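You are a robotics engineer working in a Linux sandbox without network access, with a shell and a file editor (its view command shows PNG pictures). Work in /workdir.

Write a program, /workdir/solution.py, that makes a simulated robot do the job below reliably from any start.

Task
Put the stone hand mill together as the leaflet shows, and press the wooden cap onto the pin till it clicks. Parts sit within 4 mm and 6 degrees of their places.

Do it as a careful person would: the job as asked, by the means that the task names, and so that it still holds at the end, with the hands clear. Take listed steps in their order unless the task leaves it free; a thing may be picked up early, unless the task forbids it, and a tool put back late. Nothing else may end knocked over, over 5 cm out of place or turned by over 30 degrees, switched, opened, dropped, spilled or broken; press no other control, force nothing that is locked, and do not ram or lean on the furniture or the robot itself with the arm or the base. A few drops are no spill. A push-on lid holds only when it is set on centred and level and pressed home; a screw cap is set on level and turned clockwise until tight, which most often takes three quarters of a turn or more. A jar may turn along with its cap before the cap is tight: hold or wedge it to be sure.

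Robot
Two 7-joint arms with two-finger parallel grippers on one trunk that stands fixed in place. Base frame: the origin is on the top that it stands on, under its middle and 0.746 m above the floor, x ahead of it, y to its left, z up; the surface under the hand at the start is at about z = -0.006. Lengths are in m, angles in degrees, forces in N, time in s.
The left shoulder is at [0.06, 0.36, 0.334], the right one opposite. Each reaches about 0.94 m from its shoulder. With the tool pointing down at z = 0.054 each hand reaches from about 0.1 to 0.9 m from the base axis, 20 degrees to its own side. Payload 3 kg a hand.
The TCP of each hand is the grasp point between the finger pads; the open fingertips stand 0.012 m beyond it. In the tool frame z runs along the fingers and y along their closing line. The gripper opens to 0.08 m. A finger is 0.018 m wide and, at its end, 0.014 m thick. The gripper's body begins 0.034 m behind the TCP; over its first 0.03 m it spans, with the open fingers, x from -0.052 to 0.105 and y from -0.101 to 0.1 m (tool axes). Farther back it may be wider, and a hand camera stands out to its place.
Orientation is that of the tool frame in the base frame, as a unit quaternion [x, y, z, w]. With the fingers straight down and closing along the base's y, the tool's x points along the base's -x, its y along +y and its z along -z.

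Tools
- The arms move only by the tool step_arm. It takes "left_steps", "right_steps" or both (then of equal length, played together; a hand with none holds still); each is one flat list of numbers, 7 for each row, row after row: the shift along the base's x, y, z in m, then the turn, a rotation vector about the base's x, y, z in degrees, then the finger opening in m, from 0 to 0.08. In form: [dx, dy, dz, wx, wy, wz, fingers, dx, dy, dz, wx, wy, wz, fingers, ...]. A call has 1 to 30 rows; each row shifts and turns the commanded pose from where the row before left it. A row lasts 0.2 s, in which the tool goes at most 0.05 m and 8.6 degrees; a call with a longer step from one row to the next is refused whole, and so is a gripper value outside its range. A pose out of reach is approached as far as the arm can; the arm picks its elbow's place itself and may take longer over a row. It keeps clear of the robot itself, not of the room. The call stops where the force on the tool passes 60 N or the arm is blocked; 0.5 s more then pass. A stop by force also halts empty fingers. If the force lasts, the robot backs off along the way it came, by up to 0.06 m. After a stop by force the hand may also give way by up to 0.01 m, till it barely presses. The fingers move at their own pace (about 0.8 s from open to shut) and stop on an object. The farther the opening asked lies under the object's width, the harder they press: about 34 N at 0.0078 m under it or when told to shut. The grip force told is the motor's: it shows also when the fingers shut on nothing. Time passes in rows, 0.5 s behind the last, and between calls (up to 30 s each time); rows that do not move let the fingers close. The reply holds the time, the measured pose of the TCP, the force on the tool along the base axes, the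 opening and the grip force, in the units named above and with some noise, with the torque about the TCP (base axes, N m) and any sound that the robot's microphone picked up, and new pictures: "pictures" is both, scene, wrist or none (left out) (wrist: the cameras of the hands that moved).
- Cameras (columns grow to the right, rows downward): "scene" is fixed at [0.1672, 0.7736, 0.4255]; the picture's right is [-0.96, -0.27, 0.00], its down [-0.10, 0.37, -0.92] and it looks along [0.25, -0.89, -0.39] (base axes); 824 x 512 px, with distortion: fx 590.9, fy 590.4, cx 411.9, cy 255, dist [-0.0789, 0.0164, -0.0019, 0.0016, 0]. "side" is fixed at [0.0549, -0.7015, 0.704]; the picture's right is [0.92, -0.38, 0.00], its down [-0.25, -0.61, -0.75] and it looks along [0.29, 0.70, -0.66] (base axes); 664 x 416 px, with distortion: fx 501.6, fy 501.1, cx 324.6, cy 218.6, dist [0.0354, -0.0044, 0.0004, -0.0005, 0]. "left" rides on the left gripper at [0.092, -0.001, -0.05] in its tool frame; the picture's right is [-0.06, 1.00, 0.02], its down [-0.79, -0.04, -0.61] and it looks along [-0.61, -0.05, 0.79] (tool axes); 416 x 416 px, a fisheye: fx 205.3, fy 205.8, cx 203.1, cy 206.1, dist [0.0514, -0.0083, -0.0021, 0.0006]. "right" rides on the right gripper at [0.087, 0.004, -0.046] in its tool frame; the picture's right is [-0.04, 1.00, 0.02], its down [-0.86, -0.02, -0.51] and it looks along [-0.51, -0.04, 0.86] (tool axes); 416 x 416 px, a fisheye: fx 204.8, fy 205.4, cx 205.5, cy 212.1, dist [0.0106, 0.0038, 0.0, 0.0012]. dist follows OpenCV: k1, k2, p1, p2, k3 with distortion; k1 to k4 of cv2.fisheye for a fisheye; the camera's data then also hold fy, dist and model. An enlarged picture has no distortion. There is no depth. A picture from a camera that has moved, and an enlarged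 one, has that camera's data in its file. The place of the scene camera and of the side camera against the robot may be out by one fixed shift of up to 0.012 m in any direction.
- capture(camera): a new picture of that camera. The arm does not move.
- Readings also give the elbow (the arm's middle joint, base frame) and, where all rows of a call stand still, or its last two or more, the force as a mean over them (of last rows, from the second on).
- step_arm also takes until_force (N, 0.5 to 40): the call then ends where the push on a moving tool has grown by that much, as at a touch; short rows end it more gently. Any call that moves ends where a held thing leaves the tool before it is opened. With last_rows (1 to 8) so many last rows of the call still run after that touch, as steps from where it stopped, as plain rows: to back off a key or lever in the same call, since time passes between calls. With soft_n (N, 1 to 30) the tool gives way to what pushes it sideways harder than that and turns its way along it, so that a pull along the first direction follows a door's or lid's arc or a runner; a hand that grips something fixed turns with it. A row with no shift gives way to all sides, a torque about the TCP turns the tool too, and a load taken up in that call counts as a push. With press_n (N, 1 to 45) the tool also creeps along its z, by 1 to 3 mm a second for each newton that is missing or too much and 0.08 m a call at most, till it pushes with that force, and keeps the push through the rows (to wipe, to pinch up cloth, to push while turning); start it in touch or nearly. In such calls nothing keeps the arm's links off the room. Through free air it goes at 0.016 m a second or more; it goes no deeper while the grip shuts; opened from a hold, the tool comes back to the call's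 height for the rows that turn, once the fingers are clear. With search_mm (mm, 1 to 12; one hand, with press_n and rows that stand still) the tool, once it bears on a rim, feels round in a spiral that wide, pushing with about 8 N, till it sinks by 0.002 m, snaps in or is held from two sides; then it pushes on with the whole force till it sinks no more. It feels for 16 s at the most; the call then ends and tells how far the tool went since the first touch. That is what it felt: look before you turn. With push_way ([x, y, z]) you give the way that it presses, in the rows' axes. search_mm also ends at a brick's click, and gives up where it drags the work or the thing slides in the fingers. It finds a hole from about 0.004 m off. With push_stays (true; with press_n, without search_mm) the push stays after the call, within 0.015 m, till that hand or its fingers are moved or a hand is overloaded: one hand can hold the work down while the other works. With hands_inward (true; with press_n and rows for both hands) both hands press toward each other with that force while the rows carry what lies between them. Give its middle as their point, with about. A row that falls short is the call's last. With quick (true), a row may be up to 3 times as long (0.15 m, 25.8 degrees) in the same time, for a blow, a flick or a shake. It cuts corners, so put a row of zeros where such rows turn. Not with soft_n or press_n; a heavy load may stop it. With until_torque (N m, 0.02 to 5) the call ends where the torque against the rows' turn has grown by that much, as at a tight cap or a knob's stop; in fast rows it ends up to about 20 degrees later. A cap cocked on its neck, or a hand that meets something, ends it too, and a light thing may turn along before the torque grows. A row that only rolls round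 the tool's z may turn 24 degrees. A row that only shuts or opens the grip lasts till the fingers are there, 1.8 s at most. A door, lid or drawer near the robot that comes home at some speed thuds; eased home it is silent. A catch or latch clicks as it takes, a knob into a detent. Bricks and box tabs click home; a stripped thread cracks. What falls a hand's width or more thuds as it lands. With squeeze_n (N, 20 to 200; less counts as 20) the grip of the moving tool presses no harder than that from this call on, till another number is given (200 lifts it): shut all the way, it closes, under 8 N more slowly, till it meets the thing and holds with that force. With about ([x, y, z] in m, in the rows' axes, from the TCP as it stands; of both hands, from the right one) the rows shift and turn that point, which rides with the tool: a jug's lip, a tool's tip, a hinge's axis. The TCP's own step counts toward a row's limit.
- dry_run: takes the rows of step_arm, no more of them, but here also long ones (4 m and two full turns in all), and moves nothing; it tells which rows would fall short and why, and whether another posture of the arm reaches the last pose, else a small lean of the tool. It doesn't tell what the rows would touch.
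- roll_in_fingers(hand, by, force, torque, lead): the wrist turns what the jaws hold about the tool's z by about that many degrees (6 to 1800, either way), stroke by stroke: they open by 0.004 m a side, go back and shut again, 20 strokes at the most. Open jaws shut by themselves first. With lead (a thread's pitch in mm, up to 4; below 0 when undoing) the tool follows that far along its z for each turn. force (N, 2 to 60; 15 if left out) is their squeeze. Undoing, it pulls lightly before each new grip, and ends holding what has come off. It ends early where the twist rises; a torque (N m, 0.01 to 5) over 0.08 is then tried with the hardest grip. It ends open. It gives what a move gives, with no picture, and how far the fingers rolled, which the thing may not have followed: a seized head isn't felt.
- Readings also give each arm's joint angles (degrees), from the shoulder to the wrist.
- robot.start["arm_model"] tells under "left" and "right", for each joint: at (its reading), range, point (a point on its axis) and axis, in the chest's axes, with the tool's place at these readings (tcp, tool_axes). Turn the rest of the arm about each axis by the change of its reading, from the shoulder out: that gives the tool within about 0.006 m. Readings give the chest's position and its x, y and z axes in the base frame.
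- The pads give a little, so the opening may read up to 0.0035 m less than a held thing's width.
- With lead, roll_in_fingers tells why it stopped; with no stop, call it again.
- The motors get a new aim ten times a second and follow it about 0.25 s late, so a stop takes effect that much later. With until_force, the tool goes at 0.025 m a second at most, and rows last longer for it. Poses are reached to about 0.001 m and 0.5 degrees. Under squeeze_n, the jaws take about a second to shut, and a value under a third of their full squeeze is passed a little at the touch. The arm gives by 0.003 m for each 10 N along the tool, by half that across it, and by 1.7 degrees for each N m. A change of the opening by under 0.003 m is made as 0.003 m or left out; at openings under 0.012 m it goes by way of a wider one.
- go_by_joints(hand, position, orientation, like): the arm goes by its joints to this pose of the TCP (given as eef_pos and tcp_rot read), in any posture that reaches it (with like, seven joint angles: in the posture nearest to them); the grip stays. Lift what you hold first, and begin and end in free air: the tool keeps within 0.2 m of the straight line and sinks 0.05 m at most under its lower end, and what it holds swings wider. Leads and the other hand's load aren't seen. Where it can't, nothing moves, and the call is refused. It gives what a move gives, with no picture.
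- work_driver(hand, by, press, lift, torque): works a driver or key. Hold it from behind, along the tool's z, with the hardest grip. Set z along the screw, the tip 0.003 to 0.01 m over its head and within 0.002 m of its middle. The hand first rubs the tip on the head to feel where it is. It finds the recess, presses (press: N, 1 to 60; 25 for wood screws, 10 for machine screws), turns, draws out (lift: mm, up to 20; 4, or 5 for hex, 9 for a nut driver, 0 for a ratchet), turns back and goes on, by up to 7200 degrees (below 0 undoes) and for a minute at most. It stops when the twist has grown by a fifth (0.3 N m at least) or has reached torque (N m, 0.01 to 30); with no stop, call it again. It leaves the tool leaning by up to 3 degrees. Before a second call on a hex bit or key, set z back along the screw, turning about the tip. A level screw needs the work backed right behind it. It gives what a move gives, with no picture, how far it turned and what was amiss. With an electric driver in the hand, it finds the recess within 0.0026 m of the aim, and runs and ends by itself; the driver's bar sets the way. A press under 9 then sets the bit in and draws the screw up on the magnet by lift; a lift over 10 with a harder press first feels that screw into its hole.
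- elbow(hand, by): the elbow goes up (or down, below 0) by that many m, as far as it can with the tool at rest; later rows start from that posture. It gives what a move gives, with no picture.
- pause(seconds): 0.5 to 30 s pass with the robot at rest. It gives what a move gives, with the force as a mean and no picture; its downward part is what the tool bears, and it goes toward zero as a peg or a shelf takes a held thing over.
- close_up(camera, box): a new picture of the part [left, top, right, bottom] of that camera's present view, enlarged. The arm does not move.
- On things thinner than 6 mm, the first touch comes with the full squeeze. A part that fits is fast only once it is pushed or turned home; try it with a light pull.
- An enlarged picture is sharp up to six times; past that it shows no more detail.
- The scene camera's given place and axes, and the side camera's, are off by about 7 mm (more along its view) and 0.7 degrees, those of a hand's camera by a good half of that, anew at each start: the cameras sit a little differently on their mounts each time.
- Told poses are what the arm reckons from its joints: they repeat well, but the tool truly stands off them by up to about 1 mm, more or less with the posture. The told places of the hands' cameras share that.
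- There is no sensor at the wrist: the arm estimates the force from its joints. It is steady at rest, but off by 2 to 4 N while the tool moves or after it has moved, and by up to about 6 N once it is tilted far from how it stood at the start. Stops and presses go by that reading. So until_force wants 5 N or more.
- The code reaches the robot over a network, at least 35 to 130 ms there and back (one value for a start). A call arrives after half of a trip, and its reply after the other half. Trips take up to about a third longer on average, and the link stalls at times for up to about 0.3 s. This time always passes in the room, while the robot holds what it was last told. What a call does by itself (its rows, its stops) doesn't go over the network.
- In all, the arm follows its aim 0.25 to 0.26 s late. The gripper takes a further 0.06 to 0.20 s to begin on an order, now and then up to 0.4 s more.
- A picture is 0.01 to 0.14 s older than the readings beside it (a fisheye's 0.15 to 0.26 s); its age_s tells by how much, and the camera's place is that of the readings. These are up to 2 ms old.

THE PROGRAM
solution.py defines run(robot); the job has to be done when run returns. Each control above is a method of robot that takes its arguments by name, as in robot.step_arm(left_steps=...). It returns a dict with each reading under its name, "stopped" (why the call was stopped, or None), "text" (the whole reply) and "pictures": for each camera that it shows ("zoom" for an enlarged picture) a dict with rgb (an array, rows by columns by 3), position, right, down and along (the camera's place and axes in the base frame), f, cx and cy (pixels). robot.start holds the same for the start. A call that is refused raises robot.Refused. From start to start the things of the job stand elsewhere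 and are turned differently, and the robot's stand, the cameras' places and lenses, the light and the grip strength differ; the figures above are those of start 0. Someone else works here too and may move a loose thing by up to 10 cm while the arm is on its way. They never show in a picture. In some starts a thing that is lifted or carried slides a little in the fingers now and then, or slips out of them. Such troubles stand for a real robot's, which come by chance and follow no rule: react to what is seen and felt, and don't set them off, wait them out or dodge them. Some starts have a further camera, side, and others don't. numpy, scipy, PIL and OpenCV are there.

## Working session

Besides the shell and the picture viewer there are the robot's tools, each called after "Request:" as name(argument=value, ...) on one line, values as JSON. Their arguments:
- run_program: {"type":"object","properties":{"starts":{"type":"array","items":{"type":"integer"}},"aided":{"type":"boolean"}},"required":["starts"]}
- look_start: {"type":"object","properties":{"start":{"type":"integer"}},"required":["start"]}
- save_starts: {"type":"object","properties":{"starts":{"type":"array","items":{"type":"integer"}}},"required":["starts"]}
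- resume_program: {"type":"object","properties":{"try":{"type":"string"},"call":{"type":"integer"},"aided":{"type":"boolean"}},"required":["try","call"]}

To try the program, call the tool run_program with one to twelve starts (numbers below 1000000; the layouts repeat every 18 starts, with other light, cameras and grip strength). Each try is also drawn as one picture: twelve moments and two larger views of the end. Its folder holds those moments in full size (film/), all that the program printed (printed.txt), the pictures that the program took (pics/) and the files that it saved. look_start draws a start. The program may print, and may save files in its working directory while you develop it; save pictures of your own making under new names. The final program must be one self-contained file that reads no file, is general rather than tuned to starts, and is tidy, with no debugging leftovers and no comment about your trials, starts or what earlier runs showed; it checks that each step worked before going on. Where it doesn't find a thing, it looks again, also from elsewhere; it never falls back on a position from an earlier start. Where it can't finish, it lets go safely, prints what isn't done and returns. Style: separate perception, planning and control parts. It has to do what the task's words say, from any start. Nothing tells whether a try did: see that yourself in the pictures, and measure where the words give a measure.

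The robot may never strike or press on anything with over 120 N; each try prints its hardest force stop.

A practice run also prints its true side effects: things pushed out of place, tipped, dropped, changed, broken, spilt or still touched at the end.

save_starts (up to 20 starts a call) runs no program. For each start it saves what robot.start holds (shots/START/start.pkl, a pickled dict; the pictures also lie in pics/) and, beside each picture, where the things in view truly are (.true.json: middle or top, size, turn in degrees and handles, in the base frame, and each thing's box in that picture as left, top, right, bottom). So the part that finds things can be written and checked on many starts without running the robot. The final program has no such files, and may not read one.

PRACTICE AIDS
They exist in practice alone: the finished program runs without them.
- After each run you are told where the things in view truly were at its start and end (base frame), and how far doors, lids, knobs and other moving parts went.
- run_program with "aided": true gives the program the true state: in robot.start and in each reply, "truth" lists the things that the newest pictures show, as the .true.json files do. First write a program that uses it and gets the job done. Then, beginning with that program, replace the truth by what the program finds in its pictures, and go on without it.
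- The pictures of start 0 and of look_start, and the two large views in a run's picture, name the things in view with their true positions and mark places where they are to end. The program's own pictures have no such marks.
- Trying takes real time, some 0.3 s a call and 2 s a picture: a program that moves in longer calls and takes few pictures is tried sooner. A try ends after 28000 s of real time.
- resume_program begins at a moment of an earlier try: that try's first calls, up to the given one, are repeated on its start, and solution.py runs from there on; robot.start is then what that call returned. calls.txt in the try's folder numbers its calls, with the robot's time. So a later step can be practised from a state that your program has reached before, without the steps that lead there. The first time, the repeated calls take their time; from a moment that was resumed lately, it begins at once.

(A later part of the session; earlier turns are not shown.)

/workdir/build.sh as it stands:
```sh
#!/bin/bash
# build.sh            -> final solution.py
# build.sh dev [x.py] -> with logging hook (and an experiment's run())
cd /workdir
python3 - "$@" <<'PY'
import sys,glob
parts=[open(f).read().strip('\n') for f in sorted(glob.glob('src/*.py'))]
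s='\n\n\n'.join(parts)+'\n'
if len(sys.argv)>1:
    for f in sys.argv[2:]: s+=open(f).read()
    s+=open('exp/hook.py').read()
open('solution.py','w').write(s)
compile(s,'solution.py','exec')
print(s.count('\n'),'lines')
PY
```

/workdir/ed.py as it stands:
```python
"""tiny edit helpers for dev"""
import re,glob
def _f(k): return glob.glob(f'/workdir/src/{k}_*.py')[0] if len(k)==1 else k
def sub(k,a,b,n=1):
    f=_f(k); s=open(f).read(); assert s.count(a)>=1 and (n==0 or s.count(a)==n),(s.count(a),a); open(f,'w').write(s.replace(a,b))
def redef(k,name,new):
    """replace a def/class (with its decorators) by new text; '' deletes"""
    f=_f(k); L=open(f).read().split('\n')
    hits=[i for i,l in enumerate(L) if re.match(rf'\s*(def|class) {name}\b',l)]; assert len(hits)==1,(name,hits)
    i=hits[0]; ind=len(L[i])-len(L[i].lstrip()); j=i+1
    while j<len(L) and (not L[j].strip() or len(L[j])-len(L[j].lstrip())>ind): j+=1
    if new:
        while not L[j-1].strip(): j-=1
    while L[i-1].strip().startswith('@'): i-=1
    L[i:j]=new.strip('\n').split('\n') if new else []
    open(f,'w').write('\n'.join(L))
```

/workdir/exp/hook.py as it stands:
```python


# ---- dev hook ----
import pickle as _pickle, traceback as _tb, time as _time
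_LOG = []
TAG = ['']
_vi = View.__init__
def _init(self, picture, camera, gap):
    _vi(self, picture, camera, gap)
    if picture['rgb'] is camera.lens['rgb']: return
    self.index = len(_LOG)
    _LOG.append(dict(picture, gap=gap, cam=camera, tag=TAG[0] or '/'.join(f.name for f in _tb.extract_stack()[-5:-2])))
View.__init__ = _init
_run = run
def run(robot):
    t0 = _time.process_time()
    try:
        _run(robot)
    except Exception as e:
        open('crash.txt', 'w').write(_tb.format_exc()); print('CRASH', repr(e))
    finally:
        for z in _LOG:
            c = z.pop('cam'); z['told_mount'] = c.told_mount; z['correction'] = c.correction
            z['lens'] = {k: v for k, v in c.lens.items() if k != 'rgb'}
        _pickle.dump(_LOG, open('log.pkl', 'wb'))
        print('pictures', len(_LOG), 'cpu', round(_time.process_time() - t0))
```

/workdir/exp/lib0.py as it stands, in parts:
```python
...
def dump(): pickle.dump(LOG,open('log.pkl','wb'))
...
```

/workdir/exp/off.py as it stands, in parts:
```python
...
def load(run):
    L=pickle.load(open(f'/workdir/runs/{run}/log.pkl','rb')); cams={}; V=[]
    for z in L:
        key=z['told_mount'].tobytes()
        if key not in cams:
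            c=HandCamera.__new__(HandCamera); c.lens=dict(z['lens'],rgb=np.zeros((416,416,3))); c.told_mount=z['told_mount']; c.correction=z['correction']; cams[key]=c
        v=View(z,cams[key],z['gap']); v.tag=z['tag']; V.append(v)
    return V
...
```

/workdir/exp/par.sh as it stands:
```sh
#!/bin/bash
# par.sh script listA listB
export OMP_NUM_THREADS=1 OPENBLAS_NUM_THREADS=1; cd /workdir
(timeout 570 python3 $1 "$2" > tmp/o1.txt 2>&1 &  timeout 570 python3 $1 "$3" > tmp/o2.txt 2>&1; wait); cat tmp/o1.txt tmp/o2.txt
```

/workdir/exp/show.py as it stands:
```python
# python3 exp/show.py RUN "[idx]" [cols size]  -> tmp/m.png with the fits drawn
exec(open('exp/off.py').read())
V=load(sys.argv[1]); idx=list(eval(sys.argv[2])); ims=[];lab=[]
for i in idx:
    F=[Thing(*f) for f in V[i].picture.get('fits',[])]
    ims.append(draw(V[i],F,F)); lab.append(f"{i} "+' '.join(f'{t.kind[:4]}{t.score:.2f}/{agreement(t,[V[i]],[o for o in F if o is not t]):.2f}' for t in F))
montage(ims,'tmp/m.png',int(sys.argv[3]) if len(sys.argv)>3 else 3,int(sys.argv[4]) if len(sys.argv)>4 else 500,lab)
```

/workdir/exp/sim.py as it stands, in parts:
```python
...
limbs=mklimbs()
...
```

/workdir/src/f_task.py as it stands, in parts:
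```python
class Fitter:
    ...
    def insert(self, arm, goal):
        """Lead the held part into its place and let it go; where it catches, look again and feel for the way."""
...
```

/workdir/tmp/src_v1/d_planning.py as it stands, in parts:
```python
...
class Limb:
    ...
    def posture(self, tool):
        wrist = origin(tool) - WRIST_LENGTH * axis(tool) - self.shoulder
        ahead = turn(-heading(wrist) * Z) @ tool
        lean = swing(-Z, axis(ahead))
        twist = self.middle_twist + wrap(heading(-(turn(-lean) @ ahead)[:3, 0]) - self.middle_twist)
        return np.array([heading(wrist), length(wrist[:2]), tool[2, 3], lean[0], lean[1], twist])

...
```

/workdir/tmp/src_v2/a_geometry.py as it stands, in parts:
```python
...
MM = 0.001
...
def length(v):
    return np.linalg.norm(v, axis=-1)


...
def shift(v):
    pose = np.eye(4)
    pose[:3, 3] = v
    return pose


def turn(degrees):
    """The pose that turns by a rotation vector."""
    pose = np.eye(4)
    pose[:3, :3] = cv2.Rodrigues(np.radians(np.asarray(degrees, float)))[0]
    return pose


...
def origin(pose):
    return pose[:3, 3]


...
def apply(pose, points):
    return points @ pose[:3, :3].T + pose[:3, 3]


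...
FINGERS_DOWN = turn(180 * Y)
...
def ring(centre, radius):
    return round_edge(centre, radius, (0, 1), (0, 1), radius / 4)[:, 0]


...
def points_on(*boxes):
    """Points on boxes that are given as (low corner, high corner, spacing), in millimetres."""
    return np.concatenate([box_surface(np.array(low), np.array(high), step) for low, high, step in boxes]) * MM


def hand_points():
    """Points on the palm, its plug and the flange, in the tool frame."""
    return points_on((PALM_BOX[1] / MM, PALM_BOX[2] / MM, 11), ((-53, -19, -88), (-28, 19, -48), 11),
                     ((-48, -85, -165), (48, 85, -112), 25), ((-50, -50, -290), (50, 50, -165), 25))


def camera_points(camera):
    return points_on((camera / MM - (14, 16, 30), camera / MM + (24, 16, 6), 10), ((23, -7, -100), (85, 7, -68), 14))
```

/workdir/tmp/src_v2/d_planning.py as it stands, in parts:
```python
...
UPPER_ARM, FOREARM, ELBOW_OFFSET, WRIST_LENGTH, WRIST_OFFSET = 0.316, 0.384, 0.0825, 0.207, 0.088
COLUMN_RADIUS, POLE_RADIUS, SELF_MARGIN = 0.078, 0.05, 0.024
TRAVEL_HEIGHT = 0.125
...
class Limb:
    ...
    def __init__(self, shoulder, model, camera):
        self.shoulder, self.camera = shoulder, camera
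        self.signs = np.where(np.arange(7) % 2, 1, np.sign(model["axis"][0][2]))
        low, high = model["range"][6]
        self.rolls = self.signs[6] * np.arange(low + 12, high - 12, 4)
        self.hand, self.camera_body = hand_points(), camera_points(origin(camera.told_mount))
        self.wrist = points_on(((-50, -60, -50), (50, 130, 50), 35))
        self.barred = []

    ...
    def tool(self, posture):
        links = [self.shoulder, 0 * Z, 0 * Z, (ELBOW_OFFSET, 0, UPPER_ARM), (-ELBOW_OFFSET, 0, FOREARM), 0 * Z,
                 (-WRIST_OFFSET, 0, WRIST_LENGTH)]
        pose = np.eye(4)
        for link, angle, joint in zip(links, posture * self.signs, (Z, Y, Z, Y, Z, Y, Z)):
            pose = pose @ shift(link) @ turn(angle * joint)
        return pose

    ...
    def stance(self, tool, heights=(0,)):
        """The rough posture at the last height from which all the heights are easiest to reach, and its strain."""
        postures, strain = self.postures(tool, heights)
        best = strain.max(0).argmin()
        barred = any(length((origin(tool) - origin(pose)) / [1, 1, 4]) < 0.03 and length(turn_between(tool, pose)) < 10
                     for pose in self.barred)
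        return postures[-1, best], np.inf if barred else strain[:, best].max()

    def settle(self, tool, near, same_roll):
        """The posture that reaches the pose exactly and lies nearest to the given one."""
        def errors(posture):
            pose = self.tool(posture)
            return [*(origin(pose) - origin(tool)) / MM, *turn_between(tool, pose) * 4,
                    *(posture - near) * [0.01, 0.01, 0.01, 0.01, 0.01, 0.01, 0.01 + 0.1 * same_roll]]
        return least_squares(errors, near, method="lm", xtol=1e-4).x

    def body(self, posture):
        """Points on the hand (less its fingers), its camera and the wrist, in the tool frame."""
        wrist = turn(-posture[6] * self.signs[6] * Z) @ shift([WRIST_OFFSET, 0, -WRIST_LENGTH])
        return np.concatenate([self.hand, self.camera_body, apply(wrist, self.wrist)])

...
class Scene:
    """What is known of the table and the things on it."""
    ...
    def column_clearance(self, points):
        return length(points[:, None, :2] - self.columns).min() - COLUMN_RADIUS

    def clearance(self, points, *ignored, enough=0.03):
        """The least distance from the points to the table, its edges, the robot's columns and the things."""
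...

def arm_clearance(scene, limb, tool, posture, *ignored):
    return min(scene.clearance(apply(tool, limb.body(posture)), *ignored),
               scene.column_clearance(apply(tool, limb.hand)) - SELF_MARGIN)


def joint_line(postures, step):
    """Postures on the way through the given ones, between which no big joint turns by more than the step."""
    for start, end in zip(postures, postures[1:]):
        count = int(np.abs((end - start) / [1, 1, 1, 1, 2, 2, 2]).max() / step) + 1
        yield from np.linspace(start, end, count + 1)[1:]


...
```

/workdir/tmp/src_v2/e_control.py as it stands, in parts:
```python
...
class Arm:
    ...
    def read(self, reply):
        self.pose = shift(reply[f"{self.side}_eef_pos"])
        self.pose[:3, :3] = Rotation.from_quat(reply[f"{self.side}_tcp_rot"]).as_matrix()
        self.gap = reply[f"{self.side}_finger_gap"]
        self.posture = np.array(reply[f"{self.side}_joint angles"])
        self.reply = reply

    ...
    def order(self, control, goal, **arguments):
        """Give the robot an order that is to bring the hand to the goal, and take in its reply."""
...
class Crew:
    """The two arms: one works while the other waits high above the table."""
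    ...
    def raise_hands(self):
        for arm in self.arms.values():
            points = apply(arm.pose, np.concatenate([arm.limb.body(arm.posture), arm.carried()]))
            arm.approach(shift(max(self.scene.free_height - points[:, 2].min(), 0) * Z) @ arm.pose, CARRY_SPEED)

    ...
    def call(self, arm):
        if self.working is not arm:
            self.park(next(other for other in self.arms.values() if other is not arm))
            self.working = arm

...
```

```bash
cd /workdir && for r in 24 27; do grep -h -B5 '!! the' runs/027_start$r/trace.txt | cut -c1-200; echo; done; for r in 30 35; do grep -h -E 'pick .* bridge|track bridge|identify bridge|!!' runs/027_start$r/trace.txt | cut -c1-200; echo; done
```

```text
[414s c252 p59]     l J 6.2s dq 1 [38 14  0 86  2 80 17] ask [ 121.2 -388.9 -155.1] err [ 0.1 -0.7  0.1] z 428.9 F [-0.2  0.7  0.1] gap 52.7  
[414s c253 p59] !! refused it found no way there; nothing moved
[414s c253 p59]     l J 0.0s dq 42 [38 14  0 86  2 80 17] ask [-319.3 -359.8 -299.1] err [319.3 359.4 299.2] z 428.9 F [-0.2  0.7  0.1] gap 52.7  
[422s c254 p59]     l  ask [-319.3 -359.8 -299.1] err [6.1 2.6 4.2] z 133.9 F [0.6 0.3 0. ] gap 52.7 SWIVEL -55 
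[423s c255 p59]     l  ask [ -6.1  -2.6 -98.9] err [ 2.7  1.8 55.1] z 90.1 F [-0.7  0.9  0.1] gap 52.7 SWIVEL -54 
[423s c255 p59] !! the left arm was stopped on its way
--
[519s c300 p68] > set_down left bridge([435.  305.7   1.8] y36 t90.0 q0.83)
[524s c301 p68]     l  ask [ -0.2  -0.2 119.9] err [ -0.1   0.5 -36.4] z 129.3 F [-0.6 -0.1 -0.9] gap 16.2 SWIVEL -80 
[524s c302 p68] !! refused it found no way there; nothing moved
[524s c302 p68]     l J 0.0s dq 54 [  42   84   82   59  -81   86 -120] ask [ 35.4 115.7  10.5] err [ -35.4 -115.7  -10.5] z 129.3 F [-0.6 -0.1 -0.9] gap 16.2 SWIVEL -80 
[525s c303 p68]     l  ask [ 35.4 115.7  10.5] err [ -35.2 -115.7  -10. ] z 129.8 F [-0.7 -0.2 -0.9] gap 16.2 SWIVEL -80 
[525s c303 p68] !! the left arm was stopped on its way

[416s c264 p61]     l  ask [0. 0. 0.] err [ 0.2 -0.2  0.5] z 12.9 F [ 2.4 -2.2  0. ] gap 20.9 SWIVEL -38 
[418s c265 p61]     l  ask [0. 0. 8.] err [0.  0.5 0.5] z 21.1 F [ 0.5 -2.1 -2.5] gap 20.9 SWIVEL -38 
[419s c266 p61]     l  ask [ 0.  0. 22.] err [-0.4 -0.1 -0.2] z 42.6 F [ 0.9 -1.7 -2.2] gap 20.9 SWIVEL -38 
[419s c269 p62]   find_held bridge([ 252.4 -366.4   32.7] y13 t0.3 q0.87) 0.1s
[419s c269 p62] > insert left bridge([318.8  -2.2  79.6] y45 t0.3 q0.86)
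[419s c269 p62] !! the left arm cannot get to its work

[198s c132 p34]   identify bridge([ 475.2 -179.5    4. ] y90 t0.8 q0.84) 4.4s
[368s c239 p59] > pick right bridge([ 475.2 -179.5    4. ] y90 t0.8 q0.84)
[380s c244 p60]   track bridge([ 473.4 -172.7    4. ] y89 t0.8 q0.12) 0.1s
[380s c244 p60] !! the bridge is no longer where it was
[395s c256 p63]   identify bridge([ 465.9 -181.4   10.6] y99 t95.5 q0.16) 4.2s
[449s c287 p72]   identify bridge([ 556.6 -200.7    3.6] y73 t0.3 q0.90) 3.9s
[466s c298 p75] > pick right bridge([ 556.6 -200.7    3.6] y73 t0.3 q0.90)
[481s c305 p76]   track bridge([ 556.9 -200.3    3.6] y73 t0.3 q0.90) 0.1s
[488s c309 p77]   track bridge([ 556.8 -200.     3.6] y73 t0.3 q0.88) 0.1s

[114s c72 p19]   identify bridge([ 131.  -566.8    3.8] y137 t179.9 q0.86) 3.0s
[374s c241 p59] > pick right bridge([ 131.  -566.8    3.8] y137 t179.9 q0.86)
[390s c248 p60]   track bridge([ 131.4 -566.6    3.8] y137 t179.9 q0.86) 0.1s
[397s c252 p61]   track bridge([ 131.2 -566.4    3.8] y137 t179.9 q0.86) 0.1s
[438s c282 p66]   identify bridge([310.8  23.6  14.2] y-123 t0.9 q0.91) 4.6s
[438s c282 p66] > pick left bridge([310.8  23.6  14.2] y-123 t0.9 q0.91)
[455s c290 p67]   track bridge([312.3  25.1  14.2] y-117 t0.9 q0.06) 0.1s
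[455s c290 p67] !! the bridge is no longer where it was
[469s c301 p70]   identify bridge([319.3  16.3  20.5] y-117 t130.4 q0.16) 4.2s
[525s c334 p79]   identify bridge([328.4 -29.1  13.9] y60 t0.5 q0.84) 4.3s
[547s c347 p82] > pick left bridge([328.4 -29.1  13.9] y60 t0.5 q0.84)
[564s c357 p83]   track bridge([328.7 -29.2  13.9] y60 t0.5 q0.82) 0.1s
[572s c361 p84]   track bridge([328.4 -29.3  13.9] y60 t0.5 q0.84) 0.1s
```

```bash
cd /workdir && ls runs/027_start24/film runs/027_start27/film | tr '\n' ' '; sed -n '/advance bridge/,/advance cap/p' runs/027_start24/trace.txt | grep -E "choose|pick|SWIVEL|!!|> (put|set|ins|loc)" | cut -c1-175 | head -60
```

```text
runs/027_start24/film: 00_0s.png 01_34s.png 02_59s.png 03_109s.png 04_163s.png 05_240s.png 06_298s.png 07_431s.png 08_607s.png 09_790s.png 10_878s.png 11_975s.png  runs/027_start27/film: 00_0s.png 01_26s.png 02_53s.png 03_84s.png 04_112s.png 05_141s.png 06_222s.png 07_291s.png 08_366s.png 09_451s.png 10_565s.png 11_702s.png [374s c248 p59]   choose Plan(left cost 18.8 grip 13.9 lean 0>0 stage -> bridge([435.  305.7   1.8] y-144 t90.0 q0.79)) 31.9s
[374s c248 p59] > pick left bridge([ 242.2 -388.9    1.4] y96 t88.3 q0.79)
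[414s c253 p59] !! refused it found no way there; nothing moved
[422s c254 p59]     l  ask [-319.3 -359.8 -299.1] err [6.1 2.6 4.2] z 133.9 F [0.6 0.3 0. ] gap 52.7 SWIVEL -55 
[423s c255 p59]     l  ask [ -6.1  -2.6 -98.9] err [ 2.7  1.8 55.1] z 90.1 F [-0.7  0.9  0.1] gap 52.7 SWIVEL -54 
[423s c255 p59] !! the left arm was stopped on its way
[425s c256 p59]     l  ask [ 0.   0.  39.8] err [ 0.8 -0.8  0.7] z 130.6 F [-0.8 -0.3 -0.1] gap 52.7 SWIVEL -62 
[425s c256 p59] > locate bridge
[427s c257 p59]     l J 2.0s dq 1 [ 28  40  44  77 -42  84  38] ask [218.1 182.3 155.8] err [-0.1  0.6  0.3] z 286.2 F [ 1.3 -0.6  0.2] gap 52.7 SWIVEL -26 
[461s c281 p65]   choose Plan(left cost 19.5 grip 13.9 lean 0>0 stage -> bridge([435.  305.7   1.8] y36 t90.0 q0.83)) 24.3s
[461s c281 p65] > pick left bridge([ 242.3 -388.7    1.9] y96 t88.1 q0.83)
[498s c286 p65] !! refused it found no way there; nothing moved
[506s c287 p65]     l  ask [-318.7 -359.5 -299.6] err [0.1 0.3 0.1] z 129.8 F [-1.6  0.4  0.5] gap 52.7 SWIVEL -76 
[508s c288 p65]     l  ask [ -0.   -0.1 -94.4] err [-0.6  0.1 -0.2] z 35.2 F [-0.3 -0.7  0.9] gap 52.7 SWIVEL -67 
[510s c291 p66]     l  ask [-0.1 -0.6  0.1] err [-0.3  0.8 -0.1] z 35.3 F [-0.1 -0.6  0.9] gap 52.7 SWIVEL -67 
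[513s c292 p66]     l {'until_force': 8} ask [  0.1  -0.3 -19.4] err [-0.   0.3 -0.2] z 15.7 F [ 0.2 -0.4  0.3] gap 52.7 SWIVEL -66 
[516s c295 p67]     l  ask [0. 0. 0.] err [-0.   0.2  0. ] z 15.9 F [ 0.2 -0.5  0.3] gap 16.2 SWIVEL -66 
[518s c296 p67]     l  ask [0. 0. 8.] err [-0.  -0.3 -0.3] z 23.6 F [-0.7 -0.6 -0.8] gap 16.2 SWIVEL -66 
[519s c297 p67]     l  ask [ 0.  0. 22.] err [ 0.1 -0.2  0.2] z 46.0 F [-0.3  0.7  0.2] gap 16.2 SWIVEL -66 
[519s c300 p68] > set_down left bridge([435.  305.7   1.8] y36 t90.0 q0.83)
[524s c301 p68]     l  ask [ -0.2  -0.2 119.9] err [ -0.1   0.5 -36.4] z 129.3 F [-0.6 -0.1 -0.9] gap 16.2 SWIVEL -80 
[524s c302 p68] !! refused it found no way there; nothing moved
[524s c302 p68]     l J 0.0s dq 54 [  42   84   82   59  -81   86 -120] ask [ 35.4 115.7  10.5] err [ -35.4 -115.7  -10.5] z 129.3 F [-0.6 -0.1 -0.9] gap 16.2 SWIVEL -80 
[525s c303 p68]     l  ask [ 35.4 115.7  10.5] err [ -35.2 -115.7  -10. ] z 129.8 F [-0.7 -0.2 -0.9] gap 16.2 SWIVEL -80 
[525s c303 p68] !! the left arm was stopped on its way
[525s c303 p68] > put_away left
[527s c304 p68]     l  ask [ -0.7   1.9 235.2] err [   0.5   -1.9 -234.9] z 130.1 F [-0.5 -0.2 -1.1] gap 16.2 SWIVEL -80 
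[529s c305 p68]     l J 2.0s dq 1 [ 30  45  55  88 -53  79 -78] ask [ 94.  134.1  91. ] err [0.  0.1 0.1] z 221.2 F [-0.4 -0.9  0. ] gap 16.2 SWIVEL -35 
[537s c308 p68] > set_down left bridge([435.  305.7   2. ] y1 t90.1 q0.94)
[549s c318 p69] > locate bridge
[579s c339 p75]   choose Plan(left cost 16.5 grip 5.4 lean 44>46 stage -> bridge([310.  152.4  40.8] y2 t90.0 q0.80)) 9.2s
[579s c339 p75] > pick left bridge([436.  305.5   1.9] y1 t89.1 q0.80)
[612s c354 p78] > set_down left bridge([310.  152.4  40.8] y2 t90.0 q0.80)
[632s c365 p79] > locate bridge
[647s c377 p82]   choose Plan(right cost 15.7 grip 3.3 lean 44>46 stage -> bridge([ 385.  -460.9    0.9] y-8 t0.0 q0.91)) 17.3s
[647s c377 p82] > pick right bridge([310.1 152.3  40.3] y75 t90.1 q0.91)
[698s c397 p85] > set_down right bridge([ 385.  -460.9    0.9] y-8 t0.0 q0.91)
[722s c410 p86] > locate bridge
[737s c422 p89]   choose Plan(right cost 2.4 grip 1.0 lean 0>0 final -> bridge([350.5 -26.2  71.1] y61 t0.4 q0.90)) 0.4s
[737s c422 p89] > pick right bridge([ 386.3 -461.     1. ] y-8 t0.7 q0.90)
[759s c436 p92] > insert right bridge([350.5 -26.2  67.9] y61 t0.4 q0.90)
```

View /workdir/runs/027_start24/film.png

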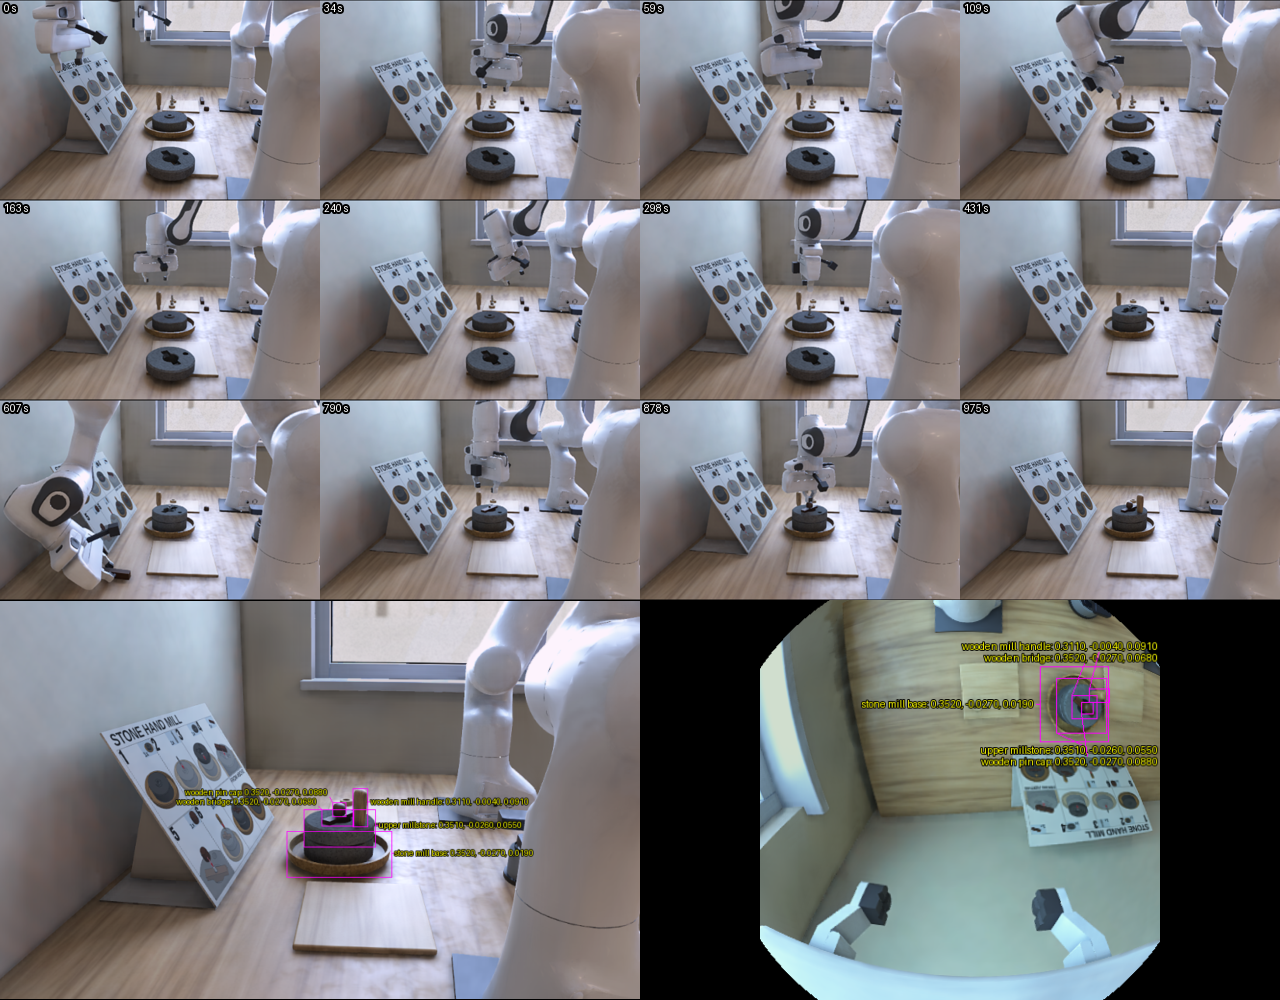

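```bash
cd /workdir && cat > exp/e14.py <<'EOF'


def run(robot):
    import pickle
    F = open('out.txt', 'w'); LOG = []
    def say(*a): print(*a, file=F, flush=True)
    crew = Crew(robot); R, L = crew.arms['right'], crew.arms['left']
    crew.raise_hands(); crew.call(L)
    def hop(arm, q):
        pose = arm.limb.tool(q)
        try:
            arm.order(robot.go_by_joints, pose, hand=arm.side, position=origin(pose).tolist(), orientation=Rotation.from_matrix(pose[:3, :3]).as_quat().tolist(), like=q.tolist())
            ok = np.abs(arm.posture - q).max() < 12
        except robot.Refused: ok = False
        return ok
    def post(x, y, z, yaw, lean):
        t = shift([x, y, z]) @ turn(lean * Y) @ turn(yaw * Z) @ FINGERS_DOWN
        rough, strain = L.limb.stance(t)
        return L.limb.settle(t, rough, True) if strain < np.inf else None
    for z, lean, yaws in ((0.135, 0, (180, 90, -90)), (0.135, 20, (180, 90)), (0.26, 0, (180,))):
        for yaw in yaws:
            out = []
            for y in (-0.15, -0.22, -0.29, -0.36):
                last = None
                for x in np.arange(0.34, 0.05, -0.01):
                    q = post(x, y, z, yaw, lean)
                    if q is None:
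                        if last is None: continue
                        break
                    if last is None:
                        for p in list(joint_line([L.posture, q], 45))[:-1]: hop(L, p)
                    ok = hop(L, q); LOG.append((q, R.posture, ok, L.posture))
                    if not ok: break
                    last = x
                out.append(f"{y}:{last and round(last, 2)}{'' if q is not None else 'k'}")
            say(z, lean, yaw, *out)
    pickle.dump(LOG, open('q.pkl', 'wb'))
EOF
./build.sh dev exp/e14.py
```

```text
2037 lines
```

Request:
run_program(starts=[24], aided=true)

```text
start 24: the program ran to its end; ended at 350 s after 367 calls; force stops 0; side effects: none; picture: runs/028_start24/film.png
truly, at the start (base frame, m): stone mill base middle [0.351, -0.027, 0.019], turned -92.0 degrees; steel pivot pin middle [0.375, -0.245, 0.032], turned -72.0 degrees; upper millstone middle [0.304, 0.245, 0.016], turned 127.0 degrees; wooden bridge middle [0.242, -0.389, 0.002], turned 96.0 degrees; wooden mill handle middle [0.435, -0.235, 0.035], turned -9.0 degrees; wooden pin cap middle [0.217, -0.265, 0.003], turned -156.0 degrees; hand mill leaflet middle [0.611, 0.006, 0.125], turned -85.0 degrees; beech socket board middle [0.337, -0.291, 0.004], turned -85.0 degrees; square beech board middle [0.28, 0.18, -0.003], turned -82.0 degrees
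truly, at the end (base frame, m): stone mill base middle [0.351, -0.027, 0.019], turned -92.0 degrees; steel pivot pin middle [0.375, -0.245, 0.032], turned -72.0 degrees; upper millstone middle [0.304, 0.245, 0.016], turned 127.0 degrees; wooden bridge middle [0.242, -0.389, 0.002], turned 96.0 degrees; wooden mill handle middle [0.435, -0.235, 0.035], turned -9.0 degrees; wooden pin cap middle [0.217, -0.265, 0.003], turned -156.0 degrees; beech socket board middle [0.337, -0.291, 0.004], turned -85.0 degrees
pictures 0 cpu 3
```

```bash
cd /workdir && cat runs/028*/out.txt runs/028*/crash.txt; python3 exp/show.py 027_start28 "[95,97,99,101,103,96]" 3 480
```

```text
0.135 0 180 -0.15:0.07 -0.22:0.16 -0.29:0.27 -0.36:0.29
0.135 0 90 -0.15:0.07 -0.22:0.16 -0.29:0.27 -0.36:0.29
0.135 0 -90 -0.15:0.07 -0.22:0.16 -0.29:0.27 -0.36:0.29
0.135 20 180 -0.15:0.05 -0.22:0.19 -0.29:0.22 -0.36:0.22
0.135 20 90 -0.15:0.05 -0.22:0.12 -0.29:None -0.36:None
0.26 0 180 -0.15:0.15 -0.22:0.17 -0.29:0.19 -0.36:0.21cat: 'runs/028*/crash.txt': No such file or directory
```

View /workdir/tmp/m.png

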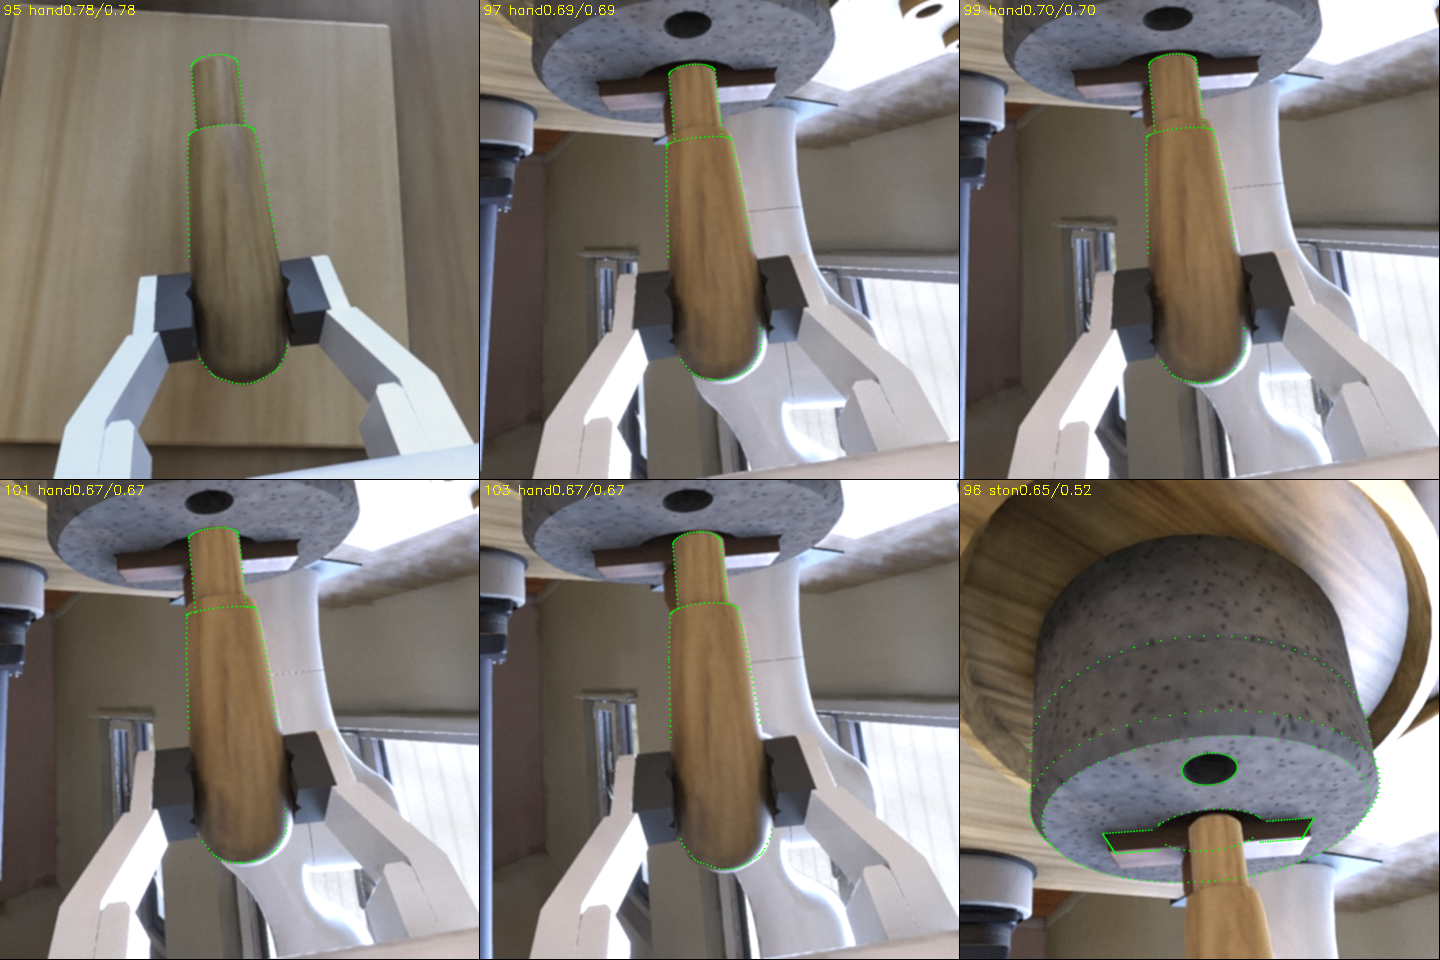

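```bash
cd /workdir && cat > /tmp/p.py <<'EOF'
import sys; sys.path.insert(0,'/workdir')
from ed import *
sub('a','''def camera_points(camera):''','''def wrist_points():
    """Points on the wrist and the forearm; the wrist's hinge runs along y and the forearm comes from -z."""
    drum = [ring(y * Z, radius) for y, radius in ((-60, 20), (-35, 48), (20, 52), (75, 52), (105, 40), (125, 15))]
    strut = [ring(80 * Y - z * Z, 35) for z in (60, 120)]
    return np.concatenate([apply(turn(-90 * X), np.concatenate(drum)), *strut])[::2] * MM


def camera_points(camera):''')
sub('d','''        self.hand, self.camera_body = hand_points(), camera_points(origin(camera.told_mount))
        self.wrist = points_on(((-50, -60, -50), (50, 130, 50), 35))
''','''        self.hand, self.wrist = hand_points(), wrist_points()
        self.camera_body = camera_points(origin(camera.told_mount))
''')
sub('d','''        wrist = turn(-posture[6] * self.signs[6] * Z) @ shift([WRIST_OFFSET, 0, -WRIST_LENGTH])
''','''        flex, roll = (posture * self.signs)[5:]
        wrist = turn(-roll * Z) @ shift([WRIST_OFFSET, 0, -WRIST_LENGTH]) @ turn(-flex * Y)
''')
sub('d','COLUMN_RADIUS, POLE_RADIUS, SELF_MARGIN = 0.078, 0.05, 0.024','COLUMN_RADIUS, SHOULDER_RADIUS, POLE_RADIUS, SELF_MARGIN = 0.078, 0.065, 0.05, 0.024')
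redef('d','arm_clearance','''
def arm_clearance(scene, limb, tool, posture, *ignored):
    """The room round the hand, its camera and the wrist, less the margin that the robot keeps from itself."""
    body = apply(tool, limb.body(posture))
    other_shoulder = limb.shoulder * [1, -1, 1] + np.outer([-1, 0, 1], SHOULDER_RADIUS * Y)
    to_robot = min(scene.column_clearance(apply(tool, limb.hand)),
                   length(body[:, None] - other_shoulder).min() - SHOULDER_RADIUS)
    return min(scene.clearance(body, *ignored), to_robot - SELF_MARGIN)
''')
EOF
python3 /tmp/p.py; cat > exp/k7.py <<'EOF'
import sys; sys.argv=sys.argv[:1]
exec(open('exp/sim.py').read())
LOG=pickle.load(open('runs/028_start24/q.pkl','rb')); l=limbs['left']; sc=Scene([x.shoulder for x in limbs.values()],0)
for i,(q,qr,ok,_) in enumerate(LOG):
    if not ok:
        print(origin(l.tool(q)).round(2),[round(arm_clearance(sc,l,l.tool(x[0]),x[0])*1e3) for x in LOG[i-1:i+1]],LOG[i-1][2])
EOF
python3 exp/k7.py; grep -h -A12 "> sight .* handle" runs/027_start{31,24,30,35,27}/trace.txt runs/022_start2[1235]/trace.txt | grep -E "until|find_held" | cut -c1-200
```

```text
[ 0.06 -0.15  0.14] [-19, -20] True
[ 0.15 -0.22  0.14] [-32, -41] True
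[ 0.26 -0.29  0.14] [30, 30] True
[ 0.28 -0.36  0.14] [30, 30] True
[ 0.06 -0.15  0.14] [-14, -16] True
[ 0.15 -0.22  0.14] [-43, -45] True
[ 0.26 -0.29  0.14] [15, 6] True
[ 0.28 -0.36  0.14] [25, 15] True
[ 0.06 -0.15  0.14] [-14, -22] True
[ 0.15 -0.22  0.14] [-43, -45] True
[ 0.26 -0.29  0.14] [15, 6] True
[ 0.28 -0.36  0.14] [25, 15] True
[ 0.18 -0.22  0.14] [24, 14] True
[ 0.21 -0.29  0.14] [30, 25] True
[ 0.21 -0.36  0.14] [25, 15] True
[ 0.11 -0.22  0.14] [-41, -48] True
[ 0.18 -0.29  0.14] [-48, -43] False
[ 0.2  -0.36  0.14] [-43, -47] False
[ 0.14 -0.15  0.26] [-10, -18] True
[ 0.16 -0.22  0.26] [-19, -26] True
[ 0.18 -0.29  0.26] [-20, -29] True
[ 0.2  -0.36  0.26] [-5, -15] True
[633s c410 p99]   find_held handle([305.6  -3.9 131.4] y15 t0.4 q0.74) 0.1s
[641s c412 p99]     l {'until_force': 8} ask [ -0.1   0.1 -25.6] err [ 0.4 -0.7  1.6] z 117.4 F [-0.5 -0.9  4.2] gap 24.6  
[934s c559 p120]   find_held handle([310.7   8.7 126.3] y46 t0.5 q0.80) 0.1s
[943s c561 p120]     r {'until_force': 8} ask [ -0.1  -0.  -24.8] err [0.4 0.2 2. ] z 116.7 F [ 1.6 -1.3  7.1] gap 23.2  
[740s c478 p113]   find_held handle([361.3  25.8 135.2] y-165 t0.4 q0.81) 0.1s
[745s c480 p113]     r {'until_force': 8} ask [  0.   -0.1 -26.2] err [-0.1  0.  22.6] z 148.5 F [-1.6  0.6 -1.2] gap 24.9  stopped in row 6 (right hand): force
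[748s c486 p115]   find_held handle([360.8  25.4 135.3] y-165 t1.0 q0.79) 0.1s
[753s c488 p115]     r {'until_force': 8} ask [ -0.1  -0.1 -26. ] err [ 0.2  0.4 22.6] z 149.0 F [ 0.7  0.7 -1.7] gap 24.9  stopped in row 6 (right hand): force
[770s c490 p115]     r {'until_force': 6} ask [0. 0. 0.] err [0. 0. 0.] z 121.8 F [-0.2 -1.8 -1.7] gap 24.9  
[773s c496 p113]   find_held handle([ 229.5 -224.7  138.7] y-1 t0.6 q0.70) 0.1s
[780s c498 p113]     l {'until_force': 8} ask [ -0.   -0.1 -26.9] err [-0.  -0.5 23.2] z 147.6 F [-0.3  0.6  2.1] gap 25.5  stopped in row 7 (left hand): force
[782s c504 p115]   find_held handle([ 229.9 -223.7  138.5] y-1 t0.3 q0.69) 0.1s
[790s c506 p115]     l {'until_force': 8} ask [  0.1  -0.2 -26.7] err [ 0.1 -0.2  1.6] z 125.8 F [-0.4  0.1  5.1] gap 25.5  
[662s c432 p100]   find_held handle([281.   47.4 145.3] y45 t0.2 q0.71) 0.1s
[670s c434 p100]     r {'until_force': 8} ask [ -0.    0.1 -28.9] err [0.8 0.3 2.9] z 132.6 F [-1.   0.1  0.2] gap 27.8  stopped in row 19 (right hand): force
[610s c396 p87]   find_held handle([259.3 -19.7 135.6] y30 t0.4 q0.80) 0.1s
[618s c398 p87]     r {'until_force': 8} ask [  0.   -0.1 -25.6] err [0.4 0.8 2. ] z 123.2 F [-1.6 -0.1  7. ] gap 24.1  
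[579s c357 p81]   find_held handle([238.7 124.2 134.8] y-60 t0.5 q0.81) 0.1s
[587s c359 p81]     l {'until_force': 8} ask [  0.1  -0.2 -26.6] err [0.4 0.1 2.5] z 121.3 F [ 1.9 -0.9  2.9] gap 25.4  head pan, tilt: [1.7, 68.2] stopped in row 17 (left hand): force
[1019s c620 p133]   find_held handle([233.   23.2 148.8] y30 t0.2 q0.77) 0.1s
[1028s c622 p133]     r {'until_force': 8} ask [  0.2  -0.  -28.4] err [0.4 0.6 2.3] z 138.7 F [0.8 0.3 5.4] gap 26.9  
[808s c481 p112]   find_held handle([298.8  19.2 131.8] y75 t1.4 q0.68) 0.1s
[818s c483 p112]     l {'until_force': 8} ask [ -0.1   0.  -26.5] err [ 0.7 -0.8  1. ] z 122.5 F [0.2 0.7 3.8] gap 25.2  head pan, tilt: [0.5, 61.5]
```

```bash
cd /workdir && cat > exp/k7.py <<'EOF'
import sys; sys.argv=sys.argv[:1]
exec(open('exp/sim.py').read())
LOG=pickle.load(open('runs/028_start24/q.pkl','rb')); l=limbs['left']; sc=Scene([x.shoulder for x in limbs.values()],0)
O=l.shoulder * [1, -1, 1] + np.outer([-1, 0, 1], SHOULDER_RADIUS * Y); W=l.wrist.copy(); print(l.signs,limbs['right'].signs)
for i,(q,qr,ok,_) in enumerate(LOG):
    if not ok and LOG[i-1][2]:
        o=[]
        for sg in (1,-1):
            l.wrist=W*[1,sg,1]
            o.append([round((length(apply(l.tool(x[0]),l.body(x[0])[-len(W):])[:,None]-O).min()-SHOULDER_RADIUS)*1e3) for x in LOG[i-1:i+1]])
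        o.append([round(sc.column_clearance(apply(l.tool(x[0]),np.vstack([l.hand,l.camera_body])))*1e3) for x in LOG[i-1:i+1]])
        print(origin(l.tool(q)).round(2),*o)
EOF
python3 exp/k7.py; python3 - <<'EOF'
import cv2,numpy as np
a=[cv2.imread(f'/workdir/start0/pics/000_{n}.png') for n in('side','scene')]
b=[cv2.imread(f'/workdir/runs/027_start24/film/{n}.png') for n in('04_163s','06_298s','10_878s','01_34s')]
cv2.imwrite('/workdir/tmp/m.png',np.vstack([np.hstack([cv2.resize(x,(480,300)) for x in r]) for r in (b[:3],[b[3],*a])]))
EOF
```

```text
[-1.  1. -1.  1. -1.  1. -1.] [1. 1. 1. 1. 1. 1. 1.]
[ 0.06 -0.15  0.14] [120, 119] [119, 119] [29, 29]
[ 0.15 -0.22  0.14] [58, 57] [34, 38] [-2, -9]
[ 0.26 -0.29  0.14] [76, 71] [11, 10] [83, 73]
[ 0.28 -0.36  0.14] [75, 71] [14, 8] [99, 89]
[ 0.06 -0.15  0.14] [121, 119] [118, 120] [17, 17]
[ 0.15 -0.22  0.14] [60, 55] [37, 35] [12, 3]
[ 0.26 -0.29  0.14] [78, 69] [14, 6] [39, 30]
[ 0.28 -0.36  0.14] [78, 68] [16, 6] [49, 39]
[ 0.06 -0.15  0.14] [121, 119] [118, 119] [79, 79]
[ 0.15 -0.22  0.14] [60, 55] [37, 35] [15, 14]
[ 0.26 -0.29  0.14] [78, 69] [14, 6] [39, 30]
[ 0.28 -0.36  0.14] [78, 68] [16, 6] [49, 39]
[ 0.18 -0.22  0.14] [85, 78] [32, 26] [48, 38]
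[ 0.21 -0.29  0.14] [77, 68] [25, 16] [58, 49]
[ 0.21 -0.36  0.14] [68, 58] [22, 12] [49, 39]
[ 0.11 -0.22  0.14] [68, 63] [31, 30] [-11, -20]
[ 0.14 -0.15  0.26] [156, 155] [142, 143] [48, 43]
[ 0.16 -0.22  0.26] [105, 102] [85, 84] [5, -2]
[ 0.18 -0.29  0.26] [73, 68] [46, 43] [4, -5]
[ 0.2  -0.36  0.26] [67, 59] [33, 31] [19, 9]
```

View /workdir/tmp/m.png

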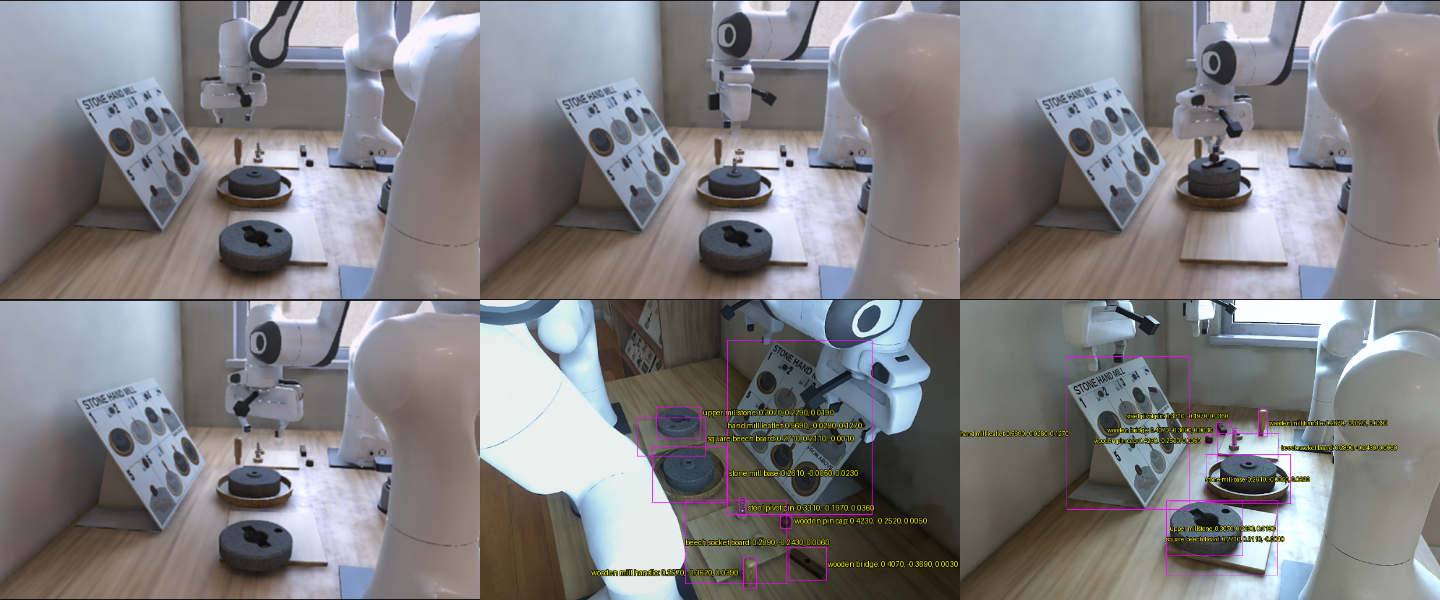

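```bash
cd /workdir && cat > /tmp/p.py <<'EOF'
import sys; sys.path.insert(0,'/workdir')
from ed import *
sub('d','hand_points(), wrist_points()','hand_points(), wrist_points() * [1, self.signs[0], 1]')
EOF
python3 /tmp/p.py; cat exp/k3.py; exp/par.sh exp/sim.py "[*range(9),21,27]" "[*range(9,18),24]"
```

```text
exec(open('exp/sim.py').read().split("if __name__")[0])
for n in eval(sys.argv[1]):
    sc=mkscene(n); kind=sys.argv[2]
    for k in SEATS:
        if k==kind: break
        sc.add(sc.things[k].at(sc.seat(k)))
    th=sc.things[kind]; print(n,desc(th),np.round(axis(th.pose),2), 'min dist',[ (o.kind,round(o.distance(th.surface()).min()*1e3)) for o in sc.others(kind) if o.distance(th.surface()).min()<0.08])
    for s,l in limbs.items():
        G=grips(sc,th); A=[g for g in G if posture_cost(l,g.tool)<np.inf]
        B=sorted([(g.cost+posture_cost(l,g.tool)+crowding_cost(sc,l,g.tool,g.opening,th),angle_between(axis(g.tool),-Z)) for g in A])
        B=[b for b in B if b[0]<np.inf]
        print('  ',s,len(G),len(A),len(B),np.round(B[:3],1).tolist())
0 pin l0 | sto r0 | bri r2 | cap r1 | han l4(11>11)
1 pin l0 | sto r2 | bri r6(22>14) | cap l16(44>44)[sw-2 q3,108,153,15,17] 5s | han l2(11>11)
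2 pin l0 | sto r2 | bri l2 | cap x1 x1 x1 x1 x1 x1 x1 x1 l2(11>11) 7s | han l2(11>11)
3 pin l0 | sto r1 | bri r13(33>22) r6(22>22) 8s | cap r3(11>11) | han r0
4 pin r1(11>11) | sto r3 | bri x1 x2 x1 r5(11>3) r3 19s | cap l2(11>11) | han l4(22>22)
5 pin l0 | sto r1 | bri r1 r19(33>57)[sw10 q18,113,149,23,-172] l14(44>46) r2 23s | cap l3(11>11) | han r0
6 pin l1 | sto r0 | bri r20(33>33) x1 r9(33>33) 14s | cap l6(22>22) | han r0
7 pin l0 | sto r5 | bri l17(44>46) r12(44>46) l2 13s | cap l1(11>11) | han l4(22>22)
8 pin r0 | sto r0 | bri r7(22>22) | cap r12(44>44) 5s | han l0
21 pin l0 | sto r1 | bri r13(33>22) r6(22>22) 9s | cap r3(11>11) | han r0
27 pin l2(11>11) | sto r0 | bri l6(22>22) l2 5s | cap r2(11>11) | han r0
9 pin l2(11>11) | sto r0 | bri l6(22>22) l2 5s | cap r2(11>11) | han r0
10 pin r1(11>11) | sto l0 | bri r7(22>22) | cap r1(11>11) | han l9(22>18)[sw-10 q15,119,-12,-1,-196] r13(44>46)
11 pin r0 | sto r0 | bri r7(0>15) | cap l8(33>33) | han r1(11>11)
12 pin r0 | sto r1 | bri r2 | cap r1 | han r10(44>42)
13 pin l0 | sto r1 | bri l3 | cap x1 r14(44>44) 10s | han l1
14 pin l0 | sto r1 | bri l8(0>8) | cap l1 | han r0
15 pin l0 | sto r0 | bri l2 | cap l1 | han l4(22>22)
16 pin r0 | sto r1 | bri l2(11>0) | cap r1 | han l1
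17 pin r5(22>22) | sto l1 | bri r6(33>33) l2 | cap r4(22>22) | han l5(22>22) 6s
24 pin l1 | sto r0 | bri r20(33>33) r13(44>46) r0 x2 r15(44>46) x1 x1 r9(33>33) 76s | cap l6(22>22) | han r0
```

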